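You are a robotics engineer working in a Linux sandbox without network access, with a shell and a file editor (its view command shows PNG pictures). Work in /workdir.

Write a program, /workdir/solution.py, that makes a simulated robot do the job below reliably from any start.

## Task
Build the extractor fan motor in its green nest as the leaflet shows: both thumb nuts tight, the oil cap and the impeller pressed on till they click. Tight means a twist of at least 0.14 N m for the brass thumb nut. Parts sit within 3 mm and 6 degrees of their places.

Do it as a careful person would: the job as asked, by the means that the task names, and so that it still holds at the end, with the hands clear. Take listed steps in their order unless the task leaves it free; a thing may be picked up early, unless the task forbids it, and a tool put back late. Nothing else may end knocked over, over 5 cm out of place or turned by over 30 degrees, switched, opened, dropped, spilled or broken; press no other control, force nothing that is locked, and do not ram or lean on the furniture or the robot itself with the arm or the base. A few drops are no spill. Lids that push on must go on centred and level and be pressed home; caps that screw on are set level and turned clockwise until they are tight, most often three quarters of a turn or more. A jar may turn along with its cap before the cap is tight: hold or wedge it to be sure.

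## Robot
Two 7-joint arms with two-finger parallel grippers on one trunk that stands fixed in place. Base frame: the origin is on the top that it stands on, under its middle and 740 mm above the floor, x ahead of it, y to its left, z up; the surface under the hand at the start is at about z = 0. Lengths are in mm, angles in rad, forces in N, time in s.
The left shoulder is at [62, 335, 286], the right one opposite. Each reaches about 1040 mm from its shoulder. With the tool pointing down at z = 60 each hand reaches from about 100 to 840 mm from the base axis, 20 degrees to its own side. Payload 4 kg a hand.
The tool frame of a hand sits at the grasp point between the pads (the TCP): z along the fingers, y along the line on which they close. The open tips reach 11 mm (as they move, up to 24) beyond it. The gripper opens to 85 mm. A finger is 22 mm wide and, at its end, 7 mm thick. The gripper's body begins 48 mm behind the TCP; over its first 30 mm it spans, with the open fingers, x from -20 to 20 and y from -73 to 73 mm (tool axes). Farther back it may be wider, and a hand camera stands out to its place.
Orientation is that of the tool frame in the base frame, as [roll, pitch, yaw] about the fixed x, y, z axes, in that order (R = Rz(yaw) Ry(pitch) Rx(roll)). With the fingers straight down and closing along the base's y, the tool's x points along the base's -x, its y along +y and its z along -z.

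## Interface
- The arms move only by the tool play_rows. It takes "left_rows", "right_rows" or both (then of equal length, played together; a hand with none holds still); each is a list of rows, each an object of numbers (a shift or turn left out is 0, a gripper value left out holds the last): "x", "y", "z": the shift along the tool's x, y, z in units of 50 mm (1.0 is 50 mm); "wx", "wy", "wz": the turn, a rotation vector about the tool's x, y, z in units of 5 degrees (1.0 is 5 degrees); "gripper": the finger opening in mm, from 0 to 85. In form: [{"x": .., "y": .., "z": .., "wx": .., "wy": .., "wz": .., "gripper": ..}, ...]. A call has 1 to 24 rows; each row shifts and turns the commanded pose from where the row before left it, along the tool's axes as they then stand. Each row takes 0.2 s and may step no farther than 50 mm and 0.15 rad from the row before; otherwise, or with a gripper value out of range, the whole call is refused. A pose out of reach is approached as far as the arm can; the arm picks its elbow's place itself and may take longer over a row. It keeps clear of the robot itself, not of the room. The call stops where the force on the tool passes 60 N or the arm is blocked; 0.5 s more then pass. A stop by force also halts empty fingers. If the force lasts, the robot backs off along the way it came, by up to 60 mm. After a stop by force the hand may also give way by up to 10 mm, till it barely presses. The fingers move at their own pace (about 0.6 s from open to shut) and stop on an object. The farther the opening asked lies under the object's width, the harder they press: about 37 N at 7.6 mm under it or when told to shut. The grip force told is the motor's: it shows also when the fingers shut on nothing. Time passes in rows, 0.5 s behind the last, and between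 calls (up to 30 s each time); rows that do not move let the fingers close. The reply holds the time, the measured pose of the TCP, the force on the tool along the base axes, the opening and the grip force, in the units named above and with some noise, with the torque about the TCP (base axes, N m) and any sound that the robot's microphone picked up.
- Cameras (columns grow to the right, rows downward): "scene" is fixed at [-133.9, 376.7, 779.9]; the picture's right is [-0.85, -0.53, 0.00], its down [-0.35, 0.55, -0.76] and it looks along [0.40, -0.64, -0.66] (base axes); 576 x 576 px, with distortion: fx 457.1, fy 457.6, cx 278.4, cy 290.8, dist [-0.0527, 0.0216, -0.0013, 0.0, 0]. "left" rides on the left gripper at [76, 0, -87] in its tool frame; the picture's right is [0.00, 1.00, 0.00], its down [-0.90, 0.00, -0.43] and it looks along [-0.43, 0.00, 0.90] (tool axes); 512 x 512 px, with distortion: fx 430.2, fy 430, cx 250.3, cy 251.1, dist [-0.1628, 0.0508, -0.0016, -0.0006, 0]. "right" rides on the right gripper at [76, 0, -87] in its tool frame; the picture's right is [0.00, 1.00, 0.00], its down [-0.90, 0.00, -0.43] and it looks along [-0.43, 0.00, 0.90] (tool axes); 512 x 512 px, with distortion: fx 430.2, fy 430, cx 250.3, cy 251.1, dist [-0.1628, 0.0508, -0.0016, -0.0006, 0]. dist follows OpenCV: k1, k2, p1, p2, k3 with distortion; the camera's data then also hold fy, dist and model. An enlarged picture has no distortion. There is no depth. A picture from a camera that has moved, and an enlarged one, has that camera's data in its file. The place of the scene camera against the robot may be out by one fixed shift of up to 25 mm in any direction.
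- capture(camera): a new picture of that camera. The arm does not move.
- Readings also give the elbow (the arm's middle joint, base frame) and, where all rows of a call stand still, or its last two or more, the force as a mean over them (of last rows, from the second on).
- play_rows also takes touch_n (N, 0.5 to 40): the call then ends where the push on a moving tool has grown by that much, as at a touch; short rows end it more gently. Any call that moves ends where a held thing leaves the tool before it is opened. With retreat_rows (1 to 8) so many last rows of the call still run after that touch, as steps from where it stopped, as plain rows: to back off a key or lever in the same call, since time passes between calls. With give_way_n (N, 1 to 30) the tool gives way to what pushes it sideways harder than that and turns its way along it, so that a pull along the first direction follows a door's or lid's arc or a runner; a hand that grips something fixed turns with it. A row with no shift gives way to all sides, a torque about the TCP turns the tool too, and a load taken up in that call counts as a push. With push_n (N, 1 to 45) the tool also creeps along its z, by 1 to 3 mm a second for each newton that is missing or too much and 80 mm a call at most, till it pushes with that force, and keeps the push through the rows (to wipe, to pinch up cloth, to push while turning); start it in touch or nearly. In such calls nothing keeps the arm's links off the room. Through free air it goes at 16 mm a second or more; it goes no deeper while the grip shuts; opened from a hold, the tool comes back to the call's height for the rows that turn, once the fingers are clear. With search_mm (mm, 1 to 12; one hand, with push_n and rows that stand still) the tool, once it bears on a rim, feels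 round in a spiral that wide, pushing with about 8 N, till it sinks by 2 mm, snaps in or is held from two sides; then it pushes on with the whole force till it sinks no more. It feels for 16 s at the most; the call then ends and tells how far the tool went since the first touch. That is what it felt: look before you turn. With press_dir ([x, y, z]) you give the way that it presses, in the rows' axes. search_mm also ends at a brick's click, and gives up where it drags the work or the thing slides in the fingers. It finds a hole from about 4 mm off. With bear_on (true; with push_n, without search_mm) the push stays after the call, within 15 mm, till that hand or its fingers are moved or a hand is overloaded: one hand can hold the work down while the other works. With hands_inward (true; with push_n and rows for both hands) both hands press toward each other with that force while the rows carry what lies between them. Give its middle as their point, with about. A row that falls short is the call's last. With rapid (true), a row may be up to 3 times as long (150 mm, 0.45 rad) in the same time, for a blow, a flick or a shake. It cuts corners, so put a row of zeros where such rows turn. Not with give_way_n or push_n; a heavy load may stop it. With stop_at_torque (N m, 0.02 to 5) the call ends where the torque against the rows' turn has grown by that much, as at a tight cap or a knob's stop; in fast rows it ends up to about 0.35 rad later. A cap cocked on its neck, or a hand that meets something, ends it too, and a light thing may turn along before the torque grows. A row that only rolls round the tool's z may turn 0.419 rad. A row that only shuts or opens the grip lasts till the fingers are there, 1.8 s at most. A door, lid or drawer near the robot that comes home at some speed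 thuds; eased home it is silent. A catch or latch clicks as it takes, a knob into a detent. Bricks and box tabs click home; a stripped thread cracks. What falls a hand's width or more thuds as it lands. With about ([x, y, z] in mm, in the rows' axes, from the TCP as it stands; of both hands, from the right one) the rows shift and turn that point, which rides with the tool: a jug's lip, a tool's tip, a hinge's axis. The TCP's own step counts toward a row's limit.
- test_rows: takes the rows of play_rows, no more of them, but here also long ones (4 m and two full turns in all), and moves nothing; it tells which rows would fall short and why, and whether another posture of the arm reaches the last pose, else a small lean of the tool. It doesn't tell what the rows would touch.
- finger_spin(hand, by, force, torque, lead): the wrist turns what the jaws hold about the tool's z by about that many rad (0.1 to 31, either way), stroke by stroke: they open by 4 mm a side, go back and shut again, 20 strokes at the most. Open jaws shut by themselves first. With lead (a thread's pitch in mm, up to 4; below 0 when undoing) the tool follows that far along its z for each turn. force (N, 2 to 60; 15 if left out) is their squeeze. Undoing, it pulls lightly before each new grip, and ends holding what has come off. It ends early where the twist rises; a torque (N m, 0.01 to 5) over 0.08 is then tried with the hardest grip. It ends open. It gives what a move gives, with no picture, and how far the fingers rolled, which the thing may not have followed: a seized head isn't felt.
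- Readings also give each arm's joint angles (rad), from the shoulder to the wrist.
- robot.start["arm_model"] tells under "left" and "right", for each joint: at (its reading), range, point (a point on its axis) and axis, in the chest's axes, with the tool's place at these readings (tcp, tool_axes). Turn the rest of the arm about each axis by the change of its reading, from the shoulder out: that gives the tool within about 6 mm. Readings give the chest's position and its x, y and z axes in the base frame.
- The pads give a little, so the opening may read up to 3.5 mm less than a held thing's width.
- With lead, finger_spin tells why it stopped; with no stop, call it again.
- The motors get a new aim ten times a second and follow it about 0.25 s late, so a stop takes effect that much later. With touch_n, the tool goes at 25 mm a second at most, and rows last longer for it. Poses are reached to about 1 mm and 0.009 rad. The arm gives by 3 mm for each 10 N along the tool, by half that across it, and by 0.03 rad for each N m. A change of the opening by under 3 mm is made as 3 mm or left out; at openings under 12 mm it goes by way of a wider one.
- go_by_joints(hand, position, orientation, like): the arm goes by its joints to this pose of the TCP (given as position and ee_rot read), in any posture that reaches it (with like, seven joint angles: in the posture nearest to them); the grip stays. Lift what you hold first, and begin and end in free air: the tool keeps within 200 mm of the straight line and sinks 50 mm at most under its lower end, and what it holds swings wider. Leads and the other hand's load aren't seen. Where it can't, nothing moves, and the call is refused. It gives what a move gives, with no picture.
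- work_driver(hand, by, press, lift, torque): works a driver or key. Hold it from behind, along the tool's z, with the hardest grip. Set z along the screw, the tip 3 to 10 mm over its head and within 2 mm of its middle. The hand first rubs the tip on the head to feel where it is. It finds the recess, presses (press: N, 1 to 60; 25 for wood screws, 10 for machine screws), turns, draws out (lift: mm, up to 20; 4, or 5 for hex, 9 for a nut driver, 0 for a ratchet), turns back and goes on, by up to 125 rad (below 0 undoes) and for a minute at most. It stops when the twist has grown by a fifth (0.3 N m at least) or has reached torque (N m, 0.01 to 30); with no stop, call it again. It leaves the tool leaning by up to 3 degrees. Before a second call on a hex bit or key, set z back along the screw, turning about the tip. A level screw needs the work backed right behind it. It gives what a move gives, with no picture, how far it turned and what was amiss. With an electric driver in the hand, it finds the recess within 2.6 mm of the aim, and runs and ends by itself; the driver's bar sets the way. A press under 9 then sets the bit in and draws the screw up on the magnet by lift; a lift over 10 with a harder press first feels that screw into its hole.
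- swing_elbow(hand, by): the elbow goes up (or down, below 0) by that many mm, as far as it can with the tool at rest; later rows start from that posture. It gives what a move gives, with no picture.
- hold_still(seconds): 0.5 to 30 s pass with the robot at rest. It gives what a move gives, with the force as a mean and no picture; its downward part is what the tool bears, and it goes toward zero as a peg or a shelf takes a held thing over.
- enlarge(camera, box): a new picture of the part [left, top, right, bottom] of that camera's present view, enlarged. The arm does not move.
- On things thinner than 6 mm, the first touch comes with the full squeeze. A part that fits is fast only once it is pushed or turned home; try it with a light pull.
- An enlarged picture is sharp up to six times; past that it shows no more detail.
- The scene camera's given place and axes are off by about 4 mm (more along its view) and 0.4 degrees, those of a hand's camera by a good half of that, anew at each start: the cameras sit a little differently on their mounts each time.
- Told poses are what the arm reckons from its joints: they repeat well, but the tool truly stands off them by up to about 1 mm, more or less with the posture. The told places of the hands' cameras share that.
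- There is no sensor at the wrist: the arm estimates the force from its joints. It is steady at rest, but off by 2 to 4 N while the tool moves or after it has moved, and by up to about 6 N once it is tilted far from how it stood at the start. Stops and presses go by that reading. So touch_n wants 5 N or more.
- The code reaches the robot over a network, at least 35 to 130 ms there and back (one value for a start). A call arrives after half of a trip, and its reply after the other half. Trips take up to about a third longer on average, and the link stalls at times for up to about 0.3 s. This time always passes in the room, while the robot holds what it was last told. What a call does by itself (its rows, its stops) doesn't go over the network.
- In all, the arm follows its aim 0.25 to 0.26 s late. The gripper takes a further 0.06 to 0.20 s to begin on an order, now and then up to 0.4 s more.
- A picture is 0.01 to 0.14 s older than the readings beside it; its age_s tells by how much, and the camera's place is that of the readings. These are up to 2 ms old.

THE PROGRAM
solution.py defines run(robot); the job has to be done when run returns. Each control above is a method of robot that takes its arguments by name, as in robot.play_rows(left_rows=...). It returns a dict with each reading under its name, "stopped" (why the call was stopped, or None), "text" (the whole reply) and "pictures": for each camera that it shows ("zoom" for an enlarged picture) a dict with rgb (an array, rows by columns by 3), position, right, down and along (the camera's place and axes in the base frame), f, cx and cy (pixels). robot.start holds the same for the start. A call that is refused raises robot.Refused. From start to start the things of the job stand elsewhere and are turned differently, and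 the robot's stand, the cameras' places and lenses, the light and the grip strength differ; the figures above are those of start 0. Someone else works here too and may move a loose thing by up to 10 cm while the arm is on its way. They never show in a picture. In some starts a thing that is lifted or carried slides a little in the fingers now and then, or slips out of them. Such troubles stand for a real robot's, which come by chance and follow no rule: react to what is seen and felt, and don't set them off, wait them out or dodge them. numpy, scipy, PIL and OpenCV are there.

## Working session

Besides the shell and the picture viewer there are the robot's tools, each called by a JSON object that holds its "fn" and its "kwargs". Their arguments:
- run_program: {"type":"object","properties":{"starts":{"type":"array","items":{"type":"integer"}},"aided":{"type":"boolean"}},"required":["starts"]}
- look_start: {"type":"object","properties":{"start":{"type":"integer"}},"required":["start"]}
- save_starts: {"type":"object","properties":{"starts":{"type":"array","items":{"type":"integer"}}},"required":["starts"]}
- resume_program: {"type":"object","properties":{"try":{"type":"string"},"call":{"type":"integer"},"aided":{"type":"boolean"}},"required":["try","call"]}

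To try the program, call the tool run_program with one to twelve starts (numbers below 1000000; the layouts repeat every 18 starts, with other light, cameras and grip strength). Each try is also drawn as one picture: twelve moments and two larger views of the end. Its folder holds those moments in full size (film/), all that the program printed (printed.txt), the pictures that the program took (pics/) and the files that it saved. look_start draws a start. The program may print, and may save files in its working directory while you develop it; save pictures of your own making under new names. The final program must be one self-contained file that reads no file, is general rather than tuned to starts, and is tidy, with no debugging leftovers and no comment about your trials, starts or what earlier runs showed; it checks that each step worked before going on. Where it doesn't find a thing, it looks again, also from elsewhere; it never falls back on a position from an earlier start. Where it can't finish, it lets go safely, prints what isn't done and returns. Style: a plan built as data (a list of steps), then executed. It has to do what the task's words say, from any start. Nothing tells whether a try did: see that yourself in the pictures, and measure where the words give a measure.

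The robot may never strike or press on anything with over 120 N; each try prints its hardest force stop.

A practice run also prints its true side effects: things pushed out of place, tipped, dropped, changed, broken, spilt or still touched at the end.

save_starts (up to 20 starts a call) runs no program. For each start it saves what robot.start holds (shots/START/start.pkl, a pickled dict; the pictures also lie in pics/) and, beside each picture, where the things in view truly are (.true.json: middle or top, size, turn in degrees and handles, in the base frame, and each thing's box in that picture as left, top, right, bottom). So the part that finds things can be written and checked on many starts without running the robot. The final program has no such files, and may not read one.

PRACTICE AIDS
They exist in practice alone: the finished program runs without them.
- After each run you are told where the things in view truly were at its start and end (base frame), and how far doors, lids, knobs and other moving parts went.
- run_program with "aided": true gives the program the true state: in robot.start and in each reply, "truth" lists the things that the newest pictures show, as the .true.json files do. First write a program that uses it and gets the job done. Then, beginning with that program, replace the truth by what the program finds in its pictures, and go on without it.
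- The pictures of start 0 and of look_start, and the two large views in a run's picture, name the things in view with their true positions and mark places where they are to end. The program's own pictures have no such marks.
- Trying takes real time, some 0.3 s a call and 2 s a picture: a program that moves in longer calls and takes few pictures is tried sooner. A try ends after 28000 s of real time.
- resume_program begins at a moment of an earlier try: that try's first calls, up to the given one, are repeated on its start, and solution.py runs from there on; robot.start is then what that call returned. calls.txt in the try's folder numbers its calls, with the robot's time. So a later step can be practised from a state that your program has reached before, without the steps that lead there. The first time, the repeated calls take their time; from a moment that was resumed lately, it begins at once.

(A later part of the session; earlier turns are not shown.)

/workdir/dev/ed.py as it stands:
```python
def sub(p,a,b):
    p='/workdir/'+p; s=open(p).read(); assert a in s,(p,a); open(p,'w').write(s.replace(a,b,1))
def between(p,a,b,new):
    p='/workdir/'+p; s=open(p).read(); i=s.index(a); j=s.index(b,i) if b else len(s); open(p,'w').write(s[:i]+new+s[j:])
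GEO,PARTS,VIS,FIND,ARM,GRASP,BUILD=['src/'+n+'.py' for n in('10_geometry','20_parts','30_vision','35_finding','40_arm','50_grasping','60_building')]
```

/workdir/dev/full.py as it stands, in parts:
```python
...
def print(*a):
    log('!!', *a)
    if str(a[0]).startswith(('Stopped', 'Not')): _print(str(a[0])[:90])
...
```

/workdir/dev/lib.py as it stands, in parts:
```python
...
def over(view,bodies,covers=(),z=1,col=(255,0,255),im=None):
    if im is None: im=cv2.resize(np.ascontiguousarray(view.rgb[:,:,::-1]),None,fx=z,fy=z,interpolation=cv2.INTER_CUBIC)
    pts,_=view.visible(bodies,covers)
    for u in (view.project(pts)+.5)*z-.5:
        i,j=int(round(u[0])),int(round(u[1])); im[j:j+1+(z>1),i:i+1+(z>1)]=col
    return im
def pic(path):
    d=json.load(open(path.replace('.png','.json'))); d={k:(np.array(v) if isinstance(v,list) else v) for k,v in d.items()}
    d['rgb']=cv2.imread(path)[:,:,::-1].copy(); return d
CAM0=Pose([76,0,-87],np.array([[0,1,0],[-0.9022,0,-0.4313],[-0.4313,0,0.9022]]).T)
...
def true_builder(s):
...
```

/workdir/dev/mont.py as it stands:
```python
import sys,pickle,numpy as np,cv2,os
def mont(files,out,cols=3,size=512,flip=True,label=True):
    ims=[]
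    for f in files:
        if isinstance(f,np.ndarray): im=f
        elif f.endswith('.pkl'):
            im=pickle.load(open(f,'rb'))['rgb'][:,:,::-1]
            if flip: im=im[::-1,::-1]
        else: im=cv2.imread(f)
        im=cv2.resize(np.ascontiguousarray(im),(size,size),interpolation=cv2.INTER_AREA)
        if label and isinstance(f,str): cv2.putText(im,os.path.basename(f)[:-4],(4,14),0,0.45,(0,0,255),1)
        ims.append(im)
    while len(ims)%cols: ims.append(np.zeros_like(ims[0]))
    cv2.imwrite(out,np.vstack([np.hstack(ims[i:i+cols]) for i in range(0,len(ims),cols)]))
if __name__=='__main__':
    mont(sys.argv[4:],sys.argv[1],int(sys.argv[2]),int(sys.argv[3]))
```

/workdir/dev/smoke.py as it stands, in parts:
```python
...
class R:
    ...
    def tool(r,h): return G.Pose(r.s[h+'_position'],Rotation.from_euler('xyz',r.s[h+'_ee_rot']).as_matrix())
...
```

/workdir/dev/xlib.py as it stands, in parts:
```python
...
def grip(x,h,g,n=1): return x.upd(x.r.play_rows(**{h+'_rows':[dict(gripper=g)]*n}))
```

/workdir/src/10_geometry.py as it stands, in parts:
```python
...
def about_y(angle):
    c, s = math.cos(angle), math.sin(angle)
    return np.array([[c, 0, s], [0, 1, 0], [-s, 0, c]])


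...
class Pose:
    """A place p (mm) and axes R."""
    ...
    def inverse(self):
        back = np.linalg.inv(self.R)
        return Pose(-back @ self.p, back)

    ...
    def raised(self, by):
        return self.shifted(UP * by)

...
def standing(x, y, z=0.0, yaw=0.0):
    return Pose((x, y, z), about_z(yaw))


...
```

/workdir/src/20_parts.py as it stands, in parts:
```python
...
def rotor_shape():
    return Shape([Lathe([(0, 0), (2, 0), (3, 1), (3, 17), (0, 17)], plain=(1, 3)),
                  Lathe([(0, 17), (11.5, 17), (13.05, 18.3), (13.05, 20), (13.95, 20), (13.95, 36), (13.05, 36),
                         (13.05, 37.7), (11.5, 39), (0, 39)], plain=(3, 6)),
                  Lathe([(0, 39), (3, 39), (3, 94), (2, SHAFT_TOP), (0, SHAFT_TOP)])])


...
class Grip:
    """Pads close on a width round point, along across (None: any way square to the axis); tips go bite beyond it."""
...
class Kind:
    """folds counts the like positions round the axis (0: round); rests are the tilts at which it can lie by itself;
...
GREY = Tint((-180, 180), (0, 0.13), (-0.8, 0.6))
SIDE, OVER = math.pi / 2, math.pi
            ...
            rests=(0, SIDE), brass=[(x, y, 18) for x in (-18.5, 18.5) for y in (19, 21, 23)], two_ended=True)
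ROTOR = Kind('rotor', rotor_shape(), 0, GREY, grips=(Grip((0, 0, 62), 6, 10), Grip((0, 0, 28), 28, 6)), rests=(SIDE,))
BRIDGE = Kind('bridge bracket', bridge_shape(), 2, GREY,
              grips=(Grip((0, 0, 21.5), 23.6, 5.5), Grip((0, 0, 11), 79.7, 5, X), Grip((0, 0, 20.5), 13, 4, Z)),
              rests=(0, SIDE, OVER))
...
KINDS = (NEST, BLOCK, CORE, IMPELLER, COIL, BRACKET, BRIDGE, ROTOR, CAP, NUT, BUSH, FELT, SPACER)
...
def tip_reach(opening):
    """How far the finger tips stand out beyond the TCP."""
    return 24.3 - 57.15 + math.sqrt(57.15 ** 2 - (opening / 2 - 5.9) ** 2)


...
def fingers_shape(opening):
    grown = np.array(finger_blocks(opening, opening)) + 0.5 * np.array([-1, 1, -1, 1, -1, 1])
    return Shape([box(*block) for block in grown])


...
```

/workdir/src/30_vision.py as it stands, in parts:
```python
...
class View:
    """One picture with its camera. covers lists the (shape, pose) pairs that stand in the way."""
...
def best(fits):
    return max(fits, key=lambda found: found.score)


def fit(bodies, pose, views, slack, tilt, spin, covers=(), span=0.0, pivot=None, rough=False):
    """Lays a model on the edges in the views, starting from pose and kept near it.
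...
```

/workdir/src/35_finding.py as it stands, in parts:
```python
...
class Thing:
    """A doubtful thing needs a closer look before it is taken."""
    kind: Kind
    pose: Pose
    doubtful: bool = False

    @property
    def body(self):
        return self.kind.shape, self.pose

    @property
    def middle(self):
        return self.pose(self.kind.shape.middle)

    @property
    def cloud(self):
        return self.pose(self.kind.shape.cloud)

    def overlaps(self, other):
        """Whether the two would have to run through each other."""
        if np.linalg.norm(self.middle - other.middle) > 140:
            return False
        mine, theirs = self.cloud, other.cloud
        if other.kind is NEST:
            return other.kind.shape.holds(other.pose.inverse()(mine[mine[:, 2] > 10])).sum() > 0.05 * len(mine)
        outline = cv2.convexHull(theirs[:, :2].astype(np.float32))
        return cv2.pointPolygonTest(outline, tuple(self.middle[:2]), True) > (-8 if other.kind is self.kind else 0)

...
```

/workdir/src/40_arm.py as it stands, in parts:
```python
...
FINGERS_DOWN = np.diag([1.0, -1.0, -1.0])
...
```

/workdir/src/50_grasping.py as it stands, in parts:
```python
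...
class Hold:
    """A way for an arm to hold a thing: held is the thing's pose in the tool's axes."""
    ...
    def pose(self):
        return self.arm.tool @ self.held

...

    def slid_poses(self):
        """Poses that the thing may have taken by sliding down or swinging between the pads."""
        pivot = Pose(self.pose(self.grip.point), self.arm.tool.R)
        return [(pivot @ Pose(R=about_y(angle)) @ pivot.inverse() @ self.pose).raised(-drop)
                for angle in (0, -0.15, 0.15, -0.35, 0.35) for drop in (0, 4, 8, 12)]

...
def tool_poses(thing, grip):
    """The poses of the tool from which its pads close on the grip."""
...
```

{"fn": "run_program", "kwargs": {"starts": [1026,1027,1028,1029,1030,1031,1032,1033,1034,1035,1036,1037]}}

```text
start 1026: the program ran to its end; ended at 784 s after 493 calls; force stops 0; side effects: none; picture: runs/049_start1026/film.png
truly, at the start (base frame, mm): studded bracket middle [230.0, 68.0, 36.0], turned 180.0 degrees; bronze bush middle [345.0, 81.0, 9.0], turned 72.0 degrees; stator core middle [280.0, -47.0, 8.0], turned -59.0 degrees; field coil middle [50.0, -159.0, 17.0], turned 110.0 degrees; small cage rotor middle [499.0, -333.0, 48.0], turned -114.0 degrees; shaft spacer middle [344.0, -300.0, 5.0], turned 107.0 degrees; bridge bracket middle [170.0, -193.0, 14.0], turned 86.0 degrees; bronze bush middle [178.0, -66.0, 9.0], turned 2.0 degrees; felt oil ring middle [380.0, -33.0, 4.0], turned 169.0 degrees; brass thumb nut middle [268.0, -268.0, 10.0], turned 167.0 degrees; brass thumb nut middle [432.0, -258.0, 10.0], turned 50.0 degrees; oil cap middle [236.0, -223.0, 10.0], turned -115.0 degrees; impeller middle [464.0, 6.0, 12.0], turned -167.0 degrees; extractor motor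 leaflet middle [642.0, -124.0, 133.0], turned -93.0 degrees; rotor block middle [470.0, -105.0, 10.0], turned -90.0 degrees; yellow duster middle [471.0, -728.0, 21.0], its own corners [[562.0, -642.0, 1.0], [478.0, -707.0, 2.0], [535.0, -848.0, 1.0], [363.0, -685.0, 1.0]], 25% lying open
truly, at the end (base frame, mm): studded bracket middle [325.0, -155.0, 46.0], turned -90.0 degrees; bronze bush middle [326.0, -155.0, 78.0], turned 82.0 degrees; stator core middle [338.0, -155.0, 44.0], turned -90.0 degrees; field coil middle [366.0, -154.0, 46.0], turned -90.0 degrees; small cage rotor middle [326.0, -155.0, 64.0], turned -113.0 degrees; bridge bracket middle [325.0, -155.0, 65.0], turned 90.0 degrees; felt oil ring middle [326.0, -155.0, 91.0], turned 120.0 degrees; brass thumb nut middle [325.0, -187.0, 81.0], turned 122.0 degrees; brass thumb nut middle [325.0, -123.0, 81.0], turned 72.0 degrees; oil cap middle [325.0, -155.0, 89.0], turned -75.0 degrees; impeller middle [324.0, -155.0, 111.0], turned -161.0 degrees; domed wire guard middle [355.0, 227.0, 30.0], turned -90.0 degrees; centre cap middle [200.0, 170.0, 10.0], turned -90.0 degrees; small fan motor middle [511.0, 320.0, 60.0], turned -90.0 degrees; chrome trim ring middle [515.0, 210.0, 5.0], turned -90.0 degrees; yellow duster middle [471.0, -728.0, 21.0], its own corners [[562.0, -642.0, 1.0], [478.0, -707.0, 2.0], [535.0, -848.0, 1.0], [363.0, -685.0, 1.0]], 25% lying open
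lower bush: the fingers did not close on the bronze bush as they should
The motor is built.

start 1027: the program ran to its end; ended at 835 s after 505 calls; force stops 0; side effects: none; picture: runs/049_start1027/film.png
truly, at the start (base frame, mm): studded bracket middle [116.0, -162.0, 36.0], turned -87.0 degrees; bronze bush middle [373.0, 75.0, 9.0], turned 66.0 degrees; stator core middle [140.0, 11.0, 8.0], turned 77.0 degrees; field coil middle [257.0, 56.0, 17.0], turned -13.0 degrees; small cage rotor middle [325.0, 40.0, 48.0], turned 34.0 degrees; shaft spacer middle [73.0, -180.0, 5.0], turned 178.0 degrees; bridge bracket middle [259.0, -140.0, 14.0], turned -110.0 degrees; bronze bush middle [165.0, -200.0, 9.0], turned 96.0 degrees; felt oil ring middle [134.0, -310.0, 4.0], turned 72.0 degrees; brass thumb nut middle [227.0, -229.0, 10.0], turned 35.0 degrees; brass thumb nut middle [185.0, -251.0, 10.0], turned 153.0 degrees; oil cap middle [268.0, -20.0, 10.0], turned 164.0 degrees; impeller middle [420.0, -303.0, 12.0], turned -54.0 degrees; extractor motor leaflet middle [618.0, -159.0, 133.0], turned -92.0 degrees; rotor block middle [470.0, -105.0, 10.0], turned -90.0 degrees; yellow duster middle [471.0, -728.0, 21.0], its own corners [[562.0, -643.0, 1.0], [478.0, -707.0, 2.0], [534.0, -849.0, 1.0], [363.0, -685.0, 1.0]], 25% lying open
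truly, at the end (base frame, mm): studded bracket middle [325.0, -155.0, 46.0], turned -91.0 degrees; stator core middle [337.0, -155.0, 44.0], turned -91.0 degrees; field coil middle [366.0, -155.0, 46.0], turned -90.0 degrees; small cage rotor middle [325.0, -155.0, 64.0], turned -23.0 degrees; bridge bracket middle [325.0, -155.0, 65.0], turned -91.0 degrees; brass thumb nut middle [325.0, -187.0, 81.0], turned 39.0 degrees; brass thumb nut middle [325.0, -123.0, 81.0], turned 89.0 degrees; oil cap middle [325.0, -155.0, 89.0], turned 171.0 degrees; impeller middle [327.0, -156.0, 111.0], turned -17.0 degrees; domed wire guard middle [355.0, 227.0, 30.0], turned -90.0 degrees; centre cap middle [200.0, 170.0, 10.0], turned -90.0 degrees; chrome trim ring middle [515.0, 210.0, 5.0], turned -90.0 degrees; yellow duster middle [471.0, -728.0, 21.0], its own corners [[562.0, -643.0, 1.0], [478.0, -707.0, 2.0], [534.0, -849.0, 1.0], [363.0, -685.0, 1.0]], 25% lying open
stator core: the stator core is no longer where it was
The motor is built.

start 1028: the program ran to its end; ended at 837 s after 482 calls; force stops 0; side effects: none; picture: runs/049_start1028/film.png
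truly, at the start (base frame, mm): studded bracket middle [164.0, -342.0, 36.0], turned 17.0 degrees; bronze bush middle [258.0, -24.0, 9.0], turned 55.0 degrees; stator core middle [525.0, -31.0, 8.0], turned 154.0 degrees; field coil middle [156.0, 2.0, 17.0], turned 130.0 degrees; small cage rotor middle [340.0, -33.0, 48.0], turned -31.0 degrees; shaft spacer middle [243.0, -130.0, 5.0], turned -16.0 degrees; bridge bracket middle [315.0, -346.0, 14.0], turned -112.0 degrees; bronze bush middle [583.0, -233.0, 9.0], turned -19.0 degrees; felt oil ring middle [351.0, -110.0, 4.0], turned -131.0 degrees; brass thumb nut middle [236.0, -346.0, 10.0], turned -162.0 degrees; brass thumb nut middle [294.0, -184.0, 10.0], turned -109.0 degrees; oil cap middle [183.0, -153.0, 10.0], turned -20.0 degrees; impeller middle [441.0, -369.0, 12.0], turned 85.0 degrees; rotor block middle [520.0, -155.0, 10.0], turned -90.0 degrees; extractor motor leaflet middle [713.0, -209.0, 133.0], turned -92.0 degrees; chrome trim ring middle [565.0, 160.0, 5.0], turned -90.0 degrees
truly, at the end (base frame, mm): studded bracket middle [375.0, -205.0, 46.0], turned 90.0 degrees; stator core middle [388.0, -205.0, 44.0], turned -90.0 degrees; field coil middle [416.0, -205.0, 46.0], turned -90.0 degrees; small cage rotor middle [375.0, -205.0, 64.0], turned -56.0 degrees; bridge bracket middle [375.0, -205.0, 65.0], turned -90.0 degrees; bronze bush middle [376.0, -205.0, 22.0], turned 32.0 degrees; brass thumb nut middle [375.0, -173.0, 81.0], turned -81.0 degrees; brass thumb nut middle [375.0, -237.0, 81.0], turned -114.0 degrees; oil cap middle [375.0, -205.0, 88.0], turned -7.0 degrees; impeller middle [374.0, -204.0, 111.0], turned 127.0 degrees; push-on retainer middle [250.0,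 288.0, 8.0], turned -90.0 degrees; domed wire guard middle [405.0, 177.0, 30.0], turned -90.0 degrees; push-on retainer middle [250.0, 241.0, 8.0], turned -90.0 degrees; push-on retainer middle [250.0, 194.0, 8.0], turned -90.0 degrees; centre cap middle [250.0, 120.0, 10.0], turned -90.0 degrees; small fan motor middle [561.0, 270.0, 60.0], turned -90.0 degrees
lower bush: the bronze bush is no longer where it was
The motor is built.

start 1029: the program ran to its end; ended at 891 s after 539 calls; force stops 0; side effects: none; picture: runs/049_start1029/film.png
truly, at the start (base frame, mm): studded bracket middle [148.0, -13.0, 36.0], turned 46.0 degrees; bronze bush middle [271.0, -252.0, 9.0], turned 53.0 degrees; stator core middle [302.0, -47.0, 8.0], turned 164.0 degrees; field coil middle [155.0, -247.0, 17.0], turned 86.0 degrees; small cage rotor middle [541.0, 29.0, 48.0], turned -87.0 degrees; shaft spacer middle [494.0, -209.0, 5.0], turned 97.0 degrees; bridge bracket middle [162.0, -390.0, 14.0], turned -10.0 degrees; bronze bush middle [514.0, -242.0, 9.0], turned 93.0 degrees; felt oil ring middle [411.0, -372.0, 4.0], turned -12.0 degrees; brass thumb nut middle [187.0, -330.0, 10.0], turned -97.0 degrees; brass thumb nut middle [330.0, -267.0, 10.0], turned -113.0 degrees; oil cap middle [363.0, -335.0, 10.0], turned 156.0 degrees; impeller middle [505.0, -324.0, 12.0], turned -149.0 degrees; yellow duster middle [521.0, -778.0, 21.0], its own corners [[612.0, -693.0, 1.0], [528.0, -757.0, 2.0], [584.0, -899.0, 1.0], [413.0, -735.0, 1.0]], 25% lying open; domed wire guard middle [405.0, 177.0, 30.0], turned -90.0 degrees; rotor block middle [520.0, -155.0, 10.0], turned -90.0 degrees
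truly, at the end (base frame, mm): studded bracket middle [375.0, -205.0, 46.0], turned -91.0 degrees; bronze bush middle [375.0, -205.0, 22.0], turned 81.0 degrees; stator core middle [388.0, -205.0, 44.0], turned -90.0 degrees; field coil middle [416.0, -205.0, 46.0], turned -90.0 degrees; small cage rotor middle [375.0, -205.0, 64.0], turned -57.0 degrees; shaft spacer middle [375.0, -205.0, 60.0], turned 16.0 degrees; bridge bracket middle [375.0, -205.0, 65.0], turned 90.0 degrees; bronze bush middle [375.0, -205.0, 78.0], turned 76.0 degrees; brass thumb nut middle [375.0, -173.0, 81.0], turned -91.0 degrees; brass thumb nut middle [375.0, -237.0, 81.0], turned -86.0 degrees; oil cap middle [375.0, -205.0, 89.0], turned -148.0 degrees; impeller middle [373.0, -205.0, 111.0], turned -161.0 degrees; push-on retainer middle [250.0, 288.0, 8.0], turned -90.0 degrees; domed wire guard middle [405.0, 177.0, 30.0], turned -90.0 degrees; push-on retainer middle [250.0, 241.0, 8.0], turned -90.0 degrees; push-on retainer middle [250.0, 335.0, 8.0], turned -90.0 degrees
stator core: the stator core is no longer where it was
bridge bracket: the right arm was stopped: stopped in row 19 (right hand): the held thing left the tool; the commanded pose is now the measured one
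first thumb nut: the left arm was stopped: stopped in row 5 (left hand): the held thing left the tool; the commanded pose is now the measured one
The motor is built.

start 1030: the program ran to its end; ended at 833 s after 497 calls; force stops 0; side effects: none; picture: runs/049_start1030/film.png
truly, at the start (base frame, mm): studded bracket middle [176.0, -299.0, 36.0], turned -156.0 degrees; bronze bush middle [482.0, -21.0, 9.0], turned 23.0 degrees; stator core middle [288.0, -29.0, 8.0], turned -89.0 degrees; field coil middle [367.0, -66.0, 17.0], turned 111.0 degrees; small cage rotor middle [557.0, -214.0, 48.0], turned 93.0 degrees; shaft spacer middle [251.0, -342.0, 5.0], turned -25.0 degrees; bridge bracket middle [366.0, -287.0, 14.0], turned 170.0 degrees; bronze bush middle [288.0, -213.0, 9.0], turned 102.0 degrees; felt oil ring middle [468.0, -185.0, 4.0], turned -24.0 degrees; brass thumb nut middle [228.0, -393.0, 10.0], turned 129.0 degrees; brass thumb nut middle [533.0, -267.0, 10.0], turned -124.0 degrees; oil cap middle [314.0, -360.0, 10.0], turned 88.0 degrees; impeller middle [501.0, -355.0, 12.0], turned -176.0 degrees; extractor motor leaflet middle [713.0, -178.0, 133.0], turned -91.0 degrees; rotor block middle [520.0, -155.0, 10.0], turned -90.0 degrees; chrome trim ring middle [565.0, 160.0, 5.0], turned -90.0 degrees
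truly, at the end (base frame, mm): studded bracket middle [375.0, -205.0, 46.0], turned -90.0 degrees; bronze bush middle [376.0, -205.0, 78.0], turned 34.0 degrees; stator core middle [388.0, -206.0, 44.0], turned -90.0 degrees; field coil middle [416.0, -206.0, 46.0], turned -90.0 degrees; small cage rotor middle [376.0, -205.0, 64.0], turned 93.0 degrees; bridge bracket middle [375.0, -206.0, 65.0], turned -90.0 degrees; felt oil ring middle [376.0, -205.0, 91.0], turned -26.0 degrees; brass thumb nut middle [375.0, -173.0, 81.0], turned -170.0 degrees; brass thumb nut middle [375.0, -237.0, 81.0], turned -89.0 degrees; oil cap middle [375.0, -206.0, 89.0], turned 149.0 degrees; impeller middle [374.0, -206.0, 111.0], turned -161.0 degrees; domed wire guard middle [405.0, 177.0, 30.0], turned -90.0 degrees; centre cap middle [250.0, 120.0, 10.0], turned -90.0 degrees
field coil: the field coil is no longer where it was
The motor is built.

start 1031: the program ran to its end; ended at 813 s after 519 calls; force stops 0; side effects: none; picture: runs/049_start1031/film.png
truly, at the start (base frame, mm): studded bracket middle [277.0, -209.0, 36.0], turned 66.0 degrees; bronze bush middle [485.0, -297.0, 9.0], turned 93.0 degrees; stator core middle [201.0, -428.0, 8.0], turned -131.0 degrees; field coil middle [354.0, -246.0, 17.0], turned 9.0 degrees; small cage rotor middle [340.0, -510.0, 48.0], turned -70.0 degrees; shaft spacer middle [417.0, -278.0, 5.0], turned -59.0 degrees; bridge bracket middle [331.0, -569.0, 14.0], turned 10.0 degrees; bronze bush middle [286.0, -350.0, 9.0], turned -16.0 degrees; felt oil ring middle [188.0, -577.0, 4.0], turned -129.0 degrees; brass thumb nut middle [465.0, -483.0, 10.0], turned -21.0 degrees; brass thumb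 nut middle [100.0, -572.0, 10.0], turned 144.0 degrees; oil cap middle [107.0, -470.0, 10.0], turned 80.0 degrees; impeller middle [513.0, -495.0, 12.0], turned -91.0 degrees; domed wire guard middle [405.0, -23.0, 30.0], turned -90.0 degrees; centre cap middle [250.0, -80.0, 10.0], turned -90.0 degrees; push-on retainer middle [250.0, -6.0, 8.0], turned -90.0 degrees
truly, at the end (base frame, mm): studded bracket middle [375.0, -405.0, 46.0], turned 90.0 degrees; bronze bush middle [375.0, -405.0, 22.0], turned 86.0 degrees; stator core middle [388.0, -405.0, 44.0], turned -89.0 degrees; field coil middle [416.0, -405.0, 46.0], turned -89.0 degrees; small cage rotor middle [375.0, -405.0, 64.0], turned -40.0 degrees; shaft spacer middle [374.0, -405.0, 60.0], turned -75.0 degrees; bridge bracket middle [375.0, -405.0, 65.0], turned -89.0 degrees; brass thumb nut middle [375.0, -373.0, 81.0], turned 90.0 degrees; brass thumb nut middle [375.0, -437.0, 81.0], turned 102.0 degrees; oil cap middle [376.0, -406.0, 88.0], turned 84.0 degrees; impeller middle [375.0, -407.0, 111.0], turned -89.0 degrees; propeller hub middle [250.0, 345.0, 7.0], turned -90.0 degrees; push-on retainer middle [250.0, 135.0, 8.0], turned -90.0 degrees; dished wire guard middle [405.0, 433.0, 27.0], turned -90.0 degrees; push-on retainer middle [250.0, 88.0, 8.0], turned -90.0 degrees
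lower bush: the fingers did not close on the bronze bush as they should
The motor is built.

start 1032: the program ran to its end; ended at 873 s after 550 calls; force stops 0; side effects: none; picture: runs/049_start1032/film.png
truly, at the start (base frame, mm): studded bracket middle [283.0, -88.0, 36.0], turned 68.0 degrees; bronze bush middle [249.0, -376.0, 9.0], turned 117.0 degrees; stator core middle [371.0, -89.0, 8.0], turned -114.0 degrees; field coil middle [206.0, -224.0, 17.0], turned -121.0 degrees; small cage rotor middle [539.0, -157.0, 48.0], turned -35.0 degrees; shaft spacer middle [286.0, -292.0, 5.0], turned -177.0 degrees; bridge bracket middle [386.0, -208.0, 14.0], turned 40.0 degrees; bronze bush middle [120.0, -412.0, 9.0], turned 148.0 degrees; felt oil ring middle [480.0, -353.0, 4.0], turned -178.0 degrees; brass thumb nut middle [355.0, -448.0, 10.0], turned -178.0 degrees; brass thumb nut middle [555.0, -355.0, 10.0], turned -25.0 degrees; oil cap middle [151.0, -352.0, 10.0], turned 103.0 degrees; impeller middle [532.0, -439.0, 12.0], turned -167.0 degrees; domed wire guard middle [405.0, 77.0, 30.0], turned -90.0 degrees; rotor block middle [520.0, -255.0, 10.0], turned -90.0 degrees; chrome trim ring middle [565.0, 60.0, 5.0], turned -90.0 degrees
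truly, at the end (base frame, mm): studded bracket middle [375.0, -305.0, 46.0], turned 90.0 degrees; stator core middle [388.0, -306.0, 44.0], turned -90.0 degrees; field coil middle [416.0, -305.0, 46.0], turned -89.0 degrees; small cage rotor middle [376.0, -305.0, 64.0], turned -33.0 degrees; bridge bracket middle [376.0, -306.0, 65.0], turned -90.0 degrees; felt oil ring middle [376.0, -305.0, 91.0], turned -177.0 degrees; brass thumb nut middle [375.0, -337.0, 81.0], turned 74.0 degrees; brass thumb nut middle [375.0, -273.0, 81.0], turned 14.0 degrees; oil cap middle [376.0, -306.0, 89.0], turned -171.0 degrees; impeller middle [374.0, -306.0, 111.0], turned -161.0 degrees; domed wire guard middle [405.0, 77.0, 30.0], turned -90.0 degrees; push-on retainer middle [250.0, 94.0, 8.0], turned -90.0 degrees
studded bracket: the right arm was stopped: stopped in row 5 (right hand): the held thing left the tool; the commanded pose is now the measured one
lower bush: the bronze bush is no longer where it was
upper bush: the right arm was stopped: stopped in row 5 (right hand): the held thing left the tool; the commanded pose is now the measured one
The motor is built.

start 1033: the program ran to its end; ended at 248 s after 198 calls; force stops 0; side effects: pole rotor is still touched; picture: runs/049_start1033/film.png
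truly, at the start (base frame, mm): studded bracket middle [247.0, -34.0, 36.0], turned -174.0 degrees; bronze bush middle [154.0, -278.0, 9.0], turned 55.0 degrees; stator core middle [342.0, -164.0, 8.0], turned 44.0 degrees; field coil middle [359.0, -73.0, 17.0], turned 4.0 degrees; small cage rotor middle [245.0, -121.0, 48.0], turned 62.0 degrees; shaft spacer middle [499.0, -303.0, 5.0], turned 114.0 degrees; bridge bracket middle [239.0, -442.0, 14.0], turned 102.0 degrees; bronze bush middle [193.0, -218.0, 9.0], turned -35.0 degrees; felt oil ring middle [462.0, -158.0, 4.0], turned -58.0 degrees; brass thumb nut middle [547.0, -315.0, 10.0], turned -12.0 degrees; brass thumb nut middle [302.0, -292.0, 10.0], turned -37.0 degrees; oil cap middle [112.0, -452.0, 10.0], turned 178.0 degrees; impeller middle [451.0, -473.0, 12.0], turned 6.0 degrees; domed wire guard middle [405.0, 77.0, 30.0], turned -90.0 degrees; rotor block middle [520.0, -255.0, 10.0], turned -90.0 degrees; chrome trim ring middle [565.0, 60.0, 5.0], turned -90.0 degrees
truly, at the end (base frame, mm): studded bracket middle [376.0, -305.0, 46.0], turned -90.0 degrees; bronze bush middle [154.0, -278.0, 9.0], turned 55.0 degrees; stator core middle [388.0, -304.0, 44.0], turned -89.0 degrees; field coil middle [417.0, -304.0, 46.0], turned -89.0 degrees; small cage rotor middle [371.0, -302.0, 149.0], turned 15.0 degrees; shaft spacer middle [499.0, -303.0, 5.0], turned 114.0 degrees; bridge bracket middle [239.0, -442.0, 14.0], turned 102.0 degrees; bronze bush middle [376.0, -305.0, 22.0], turned -17.0 degrees; felt oil ring middle [462.0, -158.0, 4.0], turned -58.0 degrees; brass thumb nut middle [547.0, -315.0, 10.0], turned -12.0 degrees; brass thumb nut middle [302.0, -292.0, 10.0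], turned -37.0 degrees; oil cap middle [112.0, -452.0, 10.0], turned 178.0 degrees; impeller middle [451.0, -473.0, 12.0], turned 6.0 degrees; rotor block middle [520.0, -255.0, 10.0], turned -90.0 degrees; extractor motor leaflet middle [709.0, -305.0, 133.0], turned -90.0 degrees; push-on retainer middle [250.0, 235.0, 8.0], turned -90.0 degrees
rotor: the rotor is not to be seen between the fingers
rotor: there is no place to lay the rotor down
rotor: there is no place to lay the rotor down
rotor: there is no place to lay the rotor down
rotor: there is no place to lay the rotor down
rotor: there is no place to lay the rotor down
rotor: there is no place to lay the rotor down
rotor: there is no place to lay the rotor down
rotor: there is no place to lay the rotor down
rotor: there is no place to lay the rotor down
rotor: there is no place to lay the rotor down
rotor: there is no place to lay the rotor down
Stopped: the rotor could not be built in.
Not built in: rotor, spacer, bridge bracket, first thumb nut, second thumb nut, upper bush, felt ring, oil cap, impeller.

start 1034: the program ran to its end; ended at 885 s after 516 calls; force stops 0; side effects: none; picture: runs/049_start1034/film.png
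truly, at the start (base frame, mm): studded bracket middle [230.0, 25.0, 36.0], turned 94.0 degrees; bronze bush middle [161.0, -101.0, 9.0], turned 169.0 degrees; stator core middle [98.0, -189.0, 8.0], turned -111.0 degrees; field coil middle [460.0, 52.0, 17.0], turned 6.0 degrees; small cage rotor middle [426.0, -12.0, 48.0], turned 71.0 degrees; shaft spacer middle [343.0, 18.0, 5.0], turned -3.0 degrees; bridge bracket middle [203.0, -225.0, 14.0], turned -92.0 degrees; bronze bush middle [311.0, -305.0, 9.0], turned -105.0 degrees; felt oil ring middle [490.0, -347.0, 4.0], turned 140.0 degrees; brass thumb nut middle [226.0, -141.0, 10.0], turned -94.0 degrees; brass thumb nut middle [307.0, -44.0, 10.0], turned 76.0 degrees; oil cap middle [265.0, -185.0, 10.0], turned -88.0 degrees; impeller middle [482.0, -231.0, 12.0], turned -93.0 degrees; extractor motor leaflet middle [652.0, -128.0, 133.0], turned -91.0 degrees; chrome trim ring middle [515.0, 210.0, 5.0], turned -90.0 degrees; rotor block middle [470.0, -105.0, 10.0], turned -90.0 degrees
truly, at the end (base frame, mm): stator core middle [338.0, -155.0, 44.0], turned -89.0 degrees; field coil middle [366.0, -155.0, 46.0], turned -89.0 degrees; small cage rotor middle [326.0, -155.0, 64.0], turned 41.0 degrees; bridge bracket middle [325.0, -155.0, 65.0], turned -89.0 degrees; brass thumb nut middle [325.0, -187.0, 81.0], turned -108.0 degrees; brass thumb nut middle [325.0, -123.0, 81.0], turned 31.0 degrees; oil cap middle [325.0, -155.0, 89.0], turned -3.0 degrees; impeller middle [325.0, -157.0, 111.0], turned -89.0 degrees; domed wire guard middle [355.0, 227.0, 30.0], turned -90.0 degrees; centre cap middle [200.0, 170.0, 10.0], turned -90.0 degrees; small fan motor middle [511.0, 320.0, 60.0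], turned -90.0 degrees; chrome trim ring middle [515.0, 210.0, 5.0], turned -90.0 degrees; yellow duster middle [471.0, -728.0, 21.0], its own corners [[562.0, -643.0, 1.0], [478.0, -707.0, 2.0], [534.0, -849.0, 1.0], [363.0, -685.0, 1.0]], 25% lying open
The motor is built.

start 1035: the program ran to its end; ended at 776 s after 488 calls; force stops 0; side effects: none; picture: runs/049_start1035/film.png
truly, at the start (base frame, mm): bronze bush middle [430.0, -21.0, 9.0], turned 151.0 degrees; stator core middle [297.0, 2.0, 8.0], turned 95.0 degrees; field coil middle [381.0, 86.0, 17.0], turned 115.0 degrees; small cage rotor middle [255.0, -253.0, 48.0], turned 0.0 degrees; shaft spacer middle [310.0, -315.0, 5.0], turned -59.0 degrees; bridge bracket middle [184.0, -72.0, 14.0], turned -46.0 degrees; bronze bush middle [396.0, -286.0, 9.0], turned -142.0 degrees; felt oil ring middle [374.0, -27.0, 4.0], turned 75.0 degrees; brass thumb nut middle [147.0, -261.0, 10.0], turned 1.0 degrees; brass thumb nut middle [352.0, -338.0, 10.0], turned -139.0 degrees; oil cap middle [221.0, -330.0, 10.0], turned 4.0 degrees; impeller middle [480.0, -250.0, 12.0], turned -102.0 degrees; rotor block middle [470.0, -105.0, 10.0], turned -90.0 degrees; extractor motor leaflet middle [660.0, -140.0, 133.0], turned -93.0 degrees; yellow duster middle [471.0, -728.0, 21.0], its own corners [[562.0, -642.0, 1.0], [478.0, -707.0, 2.0], [535.0, -848.0, 1.0], [363.0, -685.0, 1.0]], 25% lying open; chrome trim ring middle [515.0, 210.0, 5.0], turned -90.0 degrees
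truly, at the end (base frame, mm): bronze bush middle [326.0, -155.0, 78.0], turned 152.0 degrees; stator core middle [338.0, -155.0, 44.0], turned -90.0 degrees; field coil middle [366.0, -155.0, 46.0], turned -89.0 degrees; small cage rotor middle [325.0, -155.0, 64.0], turned -20.0 degrees; shaft spacer middle [325.0, -154.0, 60.0], turned -29.0 degrees; bridge bracket middle [325.0, -155.0, 65.0], turned -90.0 degrees; bronze bush middle [325.0, -155.0, 22.0], turned -96.0 degrees; felt oil ring middle [325.0, -155.0, 91.0], turned 30.0 degrees; brass thumb nut middle [325.0, -123.0, 81.0], turned -22.0 degrees; brass thumb nut middle [325.0, -187.0, 81.0], turned -106.0 degrees; oil cap middle [325.0, -155.0, 89.0], turned 92.0 degrees; impeller middle [325.0, -156.0, 111.0], turned -90.0 degrees; domed wire guard middle [355.0, 227.0, 30.0], turned -90.0 degrees; push-on retainer middle [200.0, 291.0, 8.0], turned -90.0 degrees; push-on retainer middle [200.0, 244.0, 8.0], turned -90.0 degrees; centre cap middle [200.0, 170.0, 10.0], turned -90.0 degrees
impeller: the impeller is no longer where it was
The motor is built.

start 1036: the program ran to its end; ended at 1215 s after 724 calls; force stops 0; side effects: none; picture: runs/049_start1036/film.png
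truly, at the start (base frame, mm): studded bracket middle [206.0, -378.0, 36.0], turned -143.0 degrees; bronze bush middle [259.0, -567.0, 9.0], turned -14.0 degrees; stator core middle [438.0, -591.0, 8.0], turned 159.0 degrees; field coil middle [416.0, -360.0, 17.0], turned 121.0 degrees; small cage rotor middle [323.0, -365.0, 48.0], turned 5.0 degrees; shaft spacer middle [246.0, -618.0, 5.0], turned 117.0 degrees; bridge bracket middle [45.0, -639.0, 14.0], turned 118.0 degrees; bronze bush middle [210.0, -293.0, 9.0], turned -36.0 degrees; felt oil ring middle [97.0, -547.0, 4.0], turned -23.0 degrees; brass thumb nut middle [511.0, -716.0, 10.0], turned -89.0 degrees; brass thumb nut middle [210.0, -536.0, 10.0], turned 109.0 degrees; oil cap middle [222.0, -714.0, 10.0], turned 141.0 degrees; impeller middle [419.0, -710.0, 12.0], turned -105.0 degrees; small fan motor middle [511.0, -80.0, 60.0], turned -90.0 degrees; cabin fan leaflet middle [679.0, 55.0, 133.0], turned -90.0 degrees; motor shell middle [511.0, 35.0, 20.0], turned -90.0 degrees
truly, at the end (base frame, mm): studded bracket middle [325.0, -555.0, 46.0], turned -90.0 degrees; stator core middle [337.0, -555.0, 44.0], turned -89.0 degrees; field coil middle [366.0, -554.0, 46.0], turned -89.0 degrees; small cage rotor middle [325.0, -555.0, 64.0], turned -5.0 degrees; bridge bracket middle [325.0, -555.0, 65.0], turned 91.0 degrees; brass thumb nut middle [325.0, -523.0, 81.0], turned 62.0 degrees; brass thumb nut middle [325.0, -587.0, 81.0], turned 54.0 degrees; oil cap middle [325.0, -555.0, 88.0], turned 148.0 degrees; impeller middle [325.0, -557.0, 111.0], turned -89.0 degrees; dished wire guard middle [355.0, 283.0, 27.0], turned -90.0 degrees; propeller vane middle [524.0, 255.0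, 18.0], turned 0.0 degrees; vane rack middle [513.0, 255.0, 10.0], turned -90.0 degrees; steel clamp disc middle [200.0, 115.0, 6.0], turned -90.0 degrees; propeller vane middle [524.0, 180.0, 18.0], turned 0.0 degrees; rotor block middle [470.0, -505.0, 10.0], turned -90.0 degrees
bridge bracket: the bridge bracket is no longer where it was
felt ring: the right arm was stopped: stopped in row 18 (right hand): the held thing left the tool; the commanded pose is now the measured one
felt ring: the right arm was stopped: stopped in row 6 (right hand): the held thing left the tool; the commanded pose is now the measured one
felt ring: the right arm was stopped: stopped in row 9 (right hand): the held thing left the tool; the commanded pose is now the measured one
felt ring: the felt ring will not lie so that it can be taken
The motor is built.

start 1037: the program ran to its end; ended at 773 s after 467 calls; force stops 0; side effects: none; picture: runs/049_start1037/film.png
truly, at the start (base frame, mm): studded bracket middle [94.0, -226.0, 36.0], turned -51.0 degrees; bronze bush middle [435.0, -236.0, 9.0], turned 114.0 degrees; stator core middle [214.0, -188.0, 8.0], turned -20.0 degrees; field coil middle [327.0, -126.0, 17.0], turned 96.0 degrees; small cage rotor middle [501.0, -551.0, 48.0], turned 34.0 degrees; shaft spacer middle [380.0, -213.0, 5.0], turned -120.0 degrees; bridge bracket middle [178.0, -314.0, 14.0], turned -177.0 degrees; felt oil ring middle [255.0, -316.0, 4.0], turned -36.0 degrees; brass thumb nut middle [257.0, -450.0, 10.0], turned 50.0 degrees; brass thumb nut middle [375.0, -559.0, 10.0], turned 26.0 degrees; oil cap middle [311.0, -192.0, 10.0], turned -68.0 degrees; impeller middle [479.0, -436.0, 12.0], turned -71.0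 degrees; chrome trim ring middle [515.0, 10.0, 5.0], turned -90.0 degrees; small fan motor middle [511.0, 120.0, 60.0], turned -90.0 degrees; domed wire guard middle [355.0, 27.0, 30.0], turned -90.0 degrees; cabin fan leaflet middle [679.0, 255.0, 133.0], turned -90.0 degrees
truly, at the end (base frame, mm): studded bracket middle [325.0, -355.0, 46.0], turned -90.0 degrees; bronze bush middle [325.0, -355.0, 22.0], turned 55.0 degrees; stator core middle [338.0, -355.0, 44.0], turned -89.0 degrees; field coil middle [366.0, -355.0, 46.0], turned -89.0 degrees; small cage rotor middle [325.0, -355.0, 64.0], turned 63.0 degrees; bridge bracket middle [325.0, -355.0, 65.0], turned -89.0 degrees; brass thumb nut middle [325.0, -323.0, 81.0], turned 111.0 degrees; brass thumb nut middle [325.0, -387.0, 81.0], turned -13.0 degrees; oil cap middle [325.0, -355.0, 89.0], turned -163.0 degrees; impeller middle [325.0, -357.0, 111.0], turned -89.0 degrees; push-on retainer middle [200.0, 185.0, 8.0], turned -90.0 degrees; push-on retainer middle [200.0, 138.0, 8.0], turned -90.0 degrees; motor shell middle [511.0, 235.0, 20.0], turned -90.0 degrees; push-on retainer middle [200.0, 91.0, 8.0], turned -90.0 degrees; domed wire guard middle [355.0, 27.0, 30.0], turned -90.0 degrees; small fan motor middle [511.0, 120.0, 60.0], turned -90.0 degrees
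The motor is built.
```

```bash
cd /workdir; cat dev/t53.py; ls runs/049_start1033/pics | tail -12; tail -42 runs/049_start1033/calls.txt | cut -c1-150
```

```text
from lib import *
D=f'/workdir/runs/{sys.argv[1]}/pics/'; lo,hi=int(sys.argv[2]),int(sys.argv[3])
b=Builder(Mock(int(sys.argv[1].split('start')[1]))); arm=b.arms[0]
fs=[f for f in sorted(glob.glob(D+'*_zoom.png'),key=lambda f:int(os.path.basename(f).split('_')[0])) if lo<=int(os.path.basename(f).split('_')[0])<=hi]
for f in fs:
    v=View(pic(f)); tool=v.camera@CAM0.inverse(); P=arm.posture(tool); a=arm.angles(tool)
    along=tool.R[:,2]@about_z(a[0])@about_y(a[2])
    print(os.path.basename(f)[:3],'tool',tool.p.round(),'z',tool.R[:,2],'bearing %.2f dist %.0f lean %.2f %.2f spin %.2f bend %.2f'%(P[0],P[1],P[3],P[4],P[5],a[1]),'along',along,arm.reaches(tool))
mont(fs[:30],'/workdir/tmp/m.png',6,256)
209_zoom.json
209_zoom.png
212_zoom.json
212_zoom.png
215_zoom.json
215_zoom.png
219_zoom.json
219_zoom.png
222_zoom.json
222_zoom.png
225_zoom.json
225_zoom.png
157 215.1 s hold_still
158 216.9 s play_rows
159 216.9 s enlarge
160 218.7 s hold_still
161 219.5 s play_rows
162 219.5 s enlarge
163 221.2 s hold_still
164 221.9 s play_rows
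165 222.0 s enlarge
166 223.6 s hold_still
167 224.3 s play_rows
168 224.4 s enlarge
169 225.9 s hold_still
170 226.6 s play_rows
171 226.7 s enlarge
172 228.3 s hold_still
173 229.1 s play_rows
174 229.1 s enlarge
175 230.8 s hold_still
176 231.6 s play_rows
177 231.6 s enlarge
178 233.2 s hold_still
179 234.0 s play_rows
180 234.0 s enlarge
181 235.7 s hold_still
182 236.4 s play_rows
183 236.5 s enlarge
184 238.2 s hold_still
185 238.9 s play_rows
186 239.0 s enlarge
187 240.7 s hold_still
188 241.4 s play_rows
189 241.4 s enlarge
190 243.2 s hold_still
191 243.9 s play_rows
192 244.0 s enlarge
193 245.6 s hold_still
194 246.4 s play_rows
195 246.4 s enlarge
196 247.5 s hold_still
197 248.3 s play_rows
198 248.3 s enlarge
```

```bash
cd /workdir/dev && python3 t53.py 049_start1033 160 192 | cut -c1-130; sed -n '146,160p' ../runs/049_start1033/calls.txt
```

```text
169 tool [ 412. -303.  141.] z [ 0.03  0.03 -1.  ] bearing 0.05 dist 343 lean 0.03 -0.03 spin -0.03 bend 2.09 along [0.64 0.03 0.7
170 tool [ 412. -303.  141.] z [ 0.03  0.03 -1.  ] bearing 0.05 dist 343 lean 0.03 -0.03 spin -0.03 bend 2.09 along [0.64 0.03 0.7
171 tool [ 412. -303.  141.] z [ 0.03  0.03 -1.  ] bearing 0.05 dist 343 lean 0.03 -0.03 spin -0.03 bend 2.09 along [0.64 0.03 0.7
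173 tool [ 245. -120.  140.] z [-0.    0.01 -1.  ] bearing 0.84 dist 278 lean 0.01 -0.01 spin 0.14 bend 2.28 along [0.61 0.01 0.79
180 tool [ 377. -304.  151.] z [ 0.01  0.   -1.  ] bearing 0.08 dist 316 lean 0.00 -0.00 spin -0.06 bend 2.15 along [0.67 0.   0.7
183 tool [ 377. -304.  190.] z [ 0.01  0.   -1.  ] bearing 0.08 dist 317 lean 0.00 -0.00 spin -0.06 bend 2.08 along [0.77 0.   0.6
187 tool [ 377. -304.  192.] z [ 0.01  0.   -1.  ] bearing 0.08 dist 317 lean 0.00 -0.00 spin -0.06 bend 2.08 along [0.77 0.   0.6
190 tool [ 377. -304.  194.] z [ 0.01  0.   -1.  ] bearing 0.08 dist 317 lean 0.00 -0.00 spin -0.06 bend 2.08 along [0.78 0.   0.6
146 198.2 s enlarge
147 198.4 s enlarge
148 198.5 s enlarge
149 202.6 s play_rows
150 202.6 s enlarge
151 203.5 s play_rows
152 206.3 s play_rows
153 207.2 s play_rows
154 208.8 s play_rows
155 213.3 s play_rows
156 213.3 s enlarge
157 215.1 s hold_still
158 216.9 s play_rows
159 216.9 s enlarge
160 218.7 s hold_still
```

View /workdir/tmp/m.png

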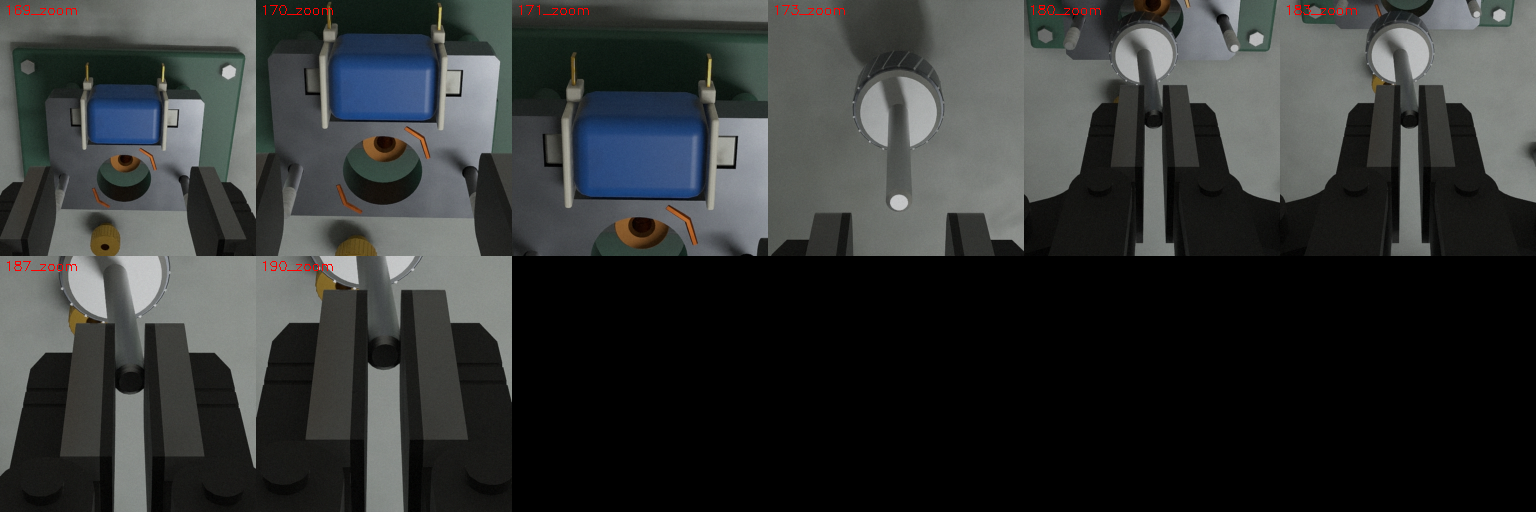

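```bash
cd /workdir/dev && cat > x.py <<'E'
from ed import *
sub(PARTS,"""ROTOR = Kind('rotor', rotor_shape(), 0, GREY, grips=(Grip((0, 0, 62), 6, 10), Grip((0, 0, 28), 28, 6)), rests=(SIDE,))
""","""ROTOR = Kind('rotor', rotor_shape(), 0, GREY,
             grips=(Grip((0, 0, 62), 6, 10), Grip((0, 0, 28), 28, 6)), rests=(SIDE, 0))
""")
between(GRASP,"    def slid_poses(self):","    @property\n    def squashed",'''    @property
    def slack(self):
        """How far the thing can slide down before it leaves the pads."""
        x, y, z = self.held(self.kind.shape.cloud).T
        tips, pinched = tip_reach(self.grip.width), (np.abs(x) < 11) & (np.abs(y) > self.grip.width / 2 - 2)
        return tips - z[pinched].min(initial=tips)

    def slid_poses(self):
        """Poses that the thing may have taken by sliding down or swinging between the pads."""
        pivot = Pose(self.pose(self.grip.point), self.arm.tool.R)
        return [pivot @ Pose(R=about_y(angle)) @ pivot.inverse() @ self.pose.raised(-drop)
                for angle in (0, -0.15, 0.15, -0.35, 0.35) for drop in np.arange(0, max(13, self.slack), 4)]

''')
E
python3 x.py
cat > t60.py <<'E'
from lib import *
b=true_builder(7); arm=b.arms[0]
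for k in KINDS:
    if k.grips:
        t=Thing(k,standing(300,-600)); out=[]
        for g in k.grips:
            T=[T for T in tool_poses(t,g)]
            if T: out.append([round(Hold(arm,k,g,x.inverse()@t.pose).slack) for x in T[:13:4]])
        print(k.name,out)
ims=[]
for n in (180,183):
    p=pic(f'/workdir/runs/049_start1033/pics/{n}_zoom.png'); v=View(p); arm.tool=v.camera@CAM0.inverse(); arm.width=4.5
    v.covers=[(fingers_shape(4.5),arm.tool)]
    hold=Hold(arm,ROTOR,ROTOR.grips[0],Pose((0,0,tip_reach(6)-10+62),FINGERS_DOWN))
    t0=time.time(); F=[fit([hold.squashed],pose,[v],2.5,0.06,0.06,span=5) for pose in hold.slid_poses()]
    print(time.time()-t0)
    for f in sorted(F,key=lambda f:-f.score)[:6]: h=arm.tool.inverse()@f.pose; print(n,round(f.score,2),f.points,round(f.evidence),h.p-hold.held.p,h.R[:,2])
    ims.append(over(v,[(ROTOR.shape,best(F).pose)]))
cv2.imwrite('/workdir/tmp/m.png',np.hstack(ims))
E
python3 t60.py
```

```text
stator core [[13, 15, 17, 24], [13, 15, 17, 23]]
impeller [[10, 11, 11, 11]]
field coil [[10, 11, 14, 18], [11, 12, 12, 12], [16, 18, 19, 32]]
studded bracket [[10, 10, 11, 12], [58, 56, 34, 21], [58, 56, 34, 21], [24, 22, 20, 16], [29, 28, 25, 18], [29, 28, 25, 18]]
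bridge bracket [[11, 13, 13, 13], [13, 14, 14, 13]]
rotor [[43, 42, 38, 0], [16, 17, 17, 16]]
oil cap [[12, 14, 14, 15]]
thumb nut [[10, 11, 12, 12], [18, 19, 19, 18]]
bronze bush [[6, 8, 8, 9], [15, 15, 16, 15]]
felt ring [[6, 6, 6, 7]]
shaft spacer [[8, 8, 8, 9]]
2.02724289894104
180 0.56 408 107 [-7.72 -4.59 36.06] [ 0.12  0.04 -0.99]
180 0.52 413 89 [-8.41 -4.03 36.52] [ 0.14  0.03 -0.99]
180 0.5 407 80 [-6.51 -3.33 35.67] [ 0.1   0.01 -0.99]
180 0.45 408 63 [-4.18 -4.   34.63] [ 0.05  0.03 -1.  ]
180 0.44 409 58 [-3.03 -4.02 33.99] [ 0.03  0.03 -1.  ]
180 0.43 403 54 [-1.41 -4.1  33.45] [ 0.    0.03 -1.  ]
2.131183385848999
183 0.72 399 166 [-7.26 -5.15 35.67] [ 0.12  0.06 -0.99]
183 0.54 410 97 [-7.88 -4.1  36.13] [ 0.13  0.03 -0.99]
183 0.51 407 86 [-6.15 -3.73 35.4 ] [ 0.1   0.02 -1.  ]
183 0.49 410 79 [-4.88 -3.99 34.65] [ 0.07  0.03 -1.  ]
183 0.49 410 78 [-4.52 -4.   34.32] [ 0.07  0.03 -1.  ]
183 0.47 382 66 [ 0.04 -5.01 32.47] [-0.02  0.06 -1.  ]
```

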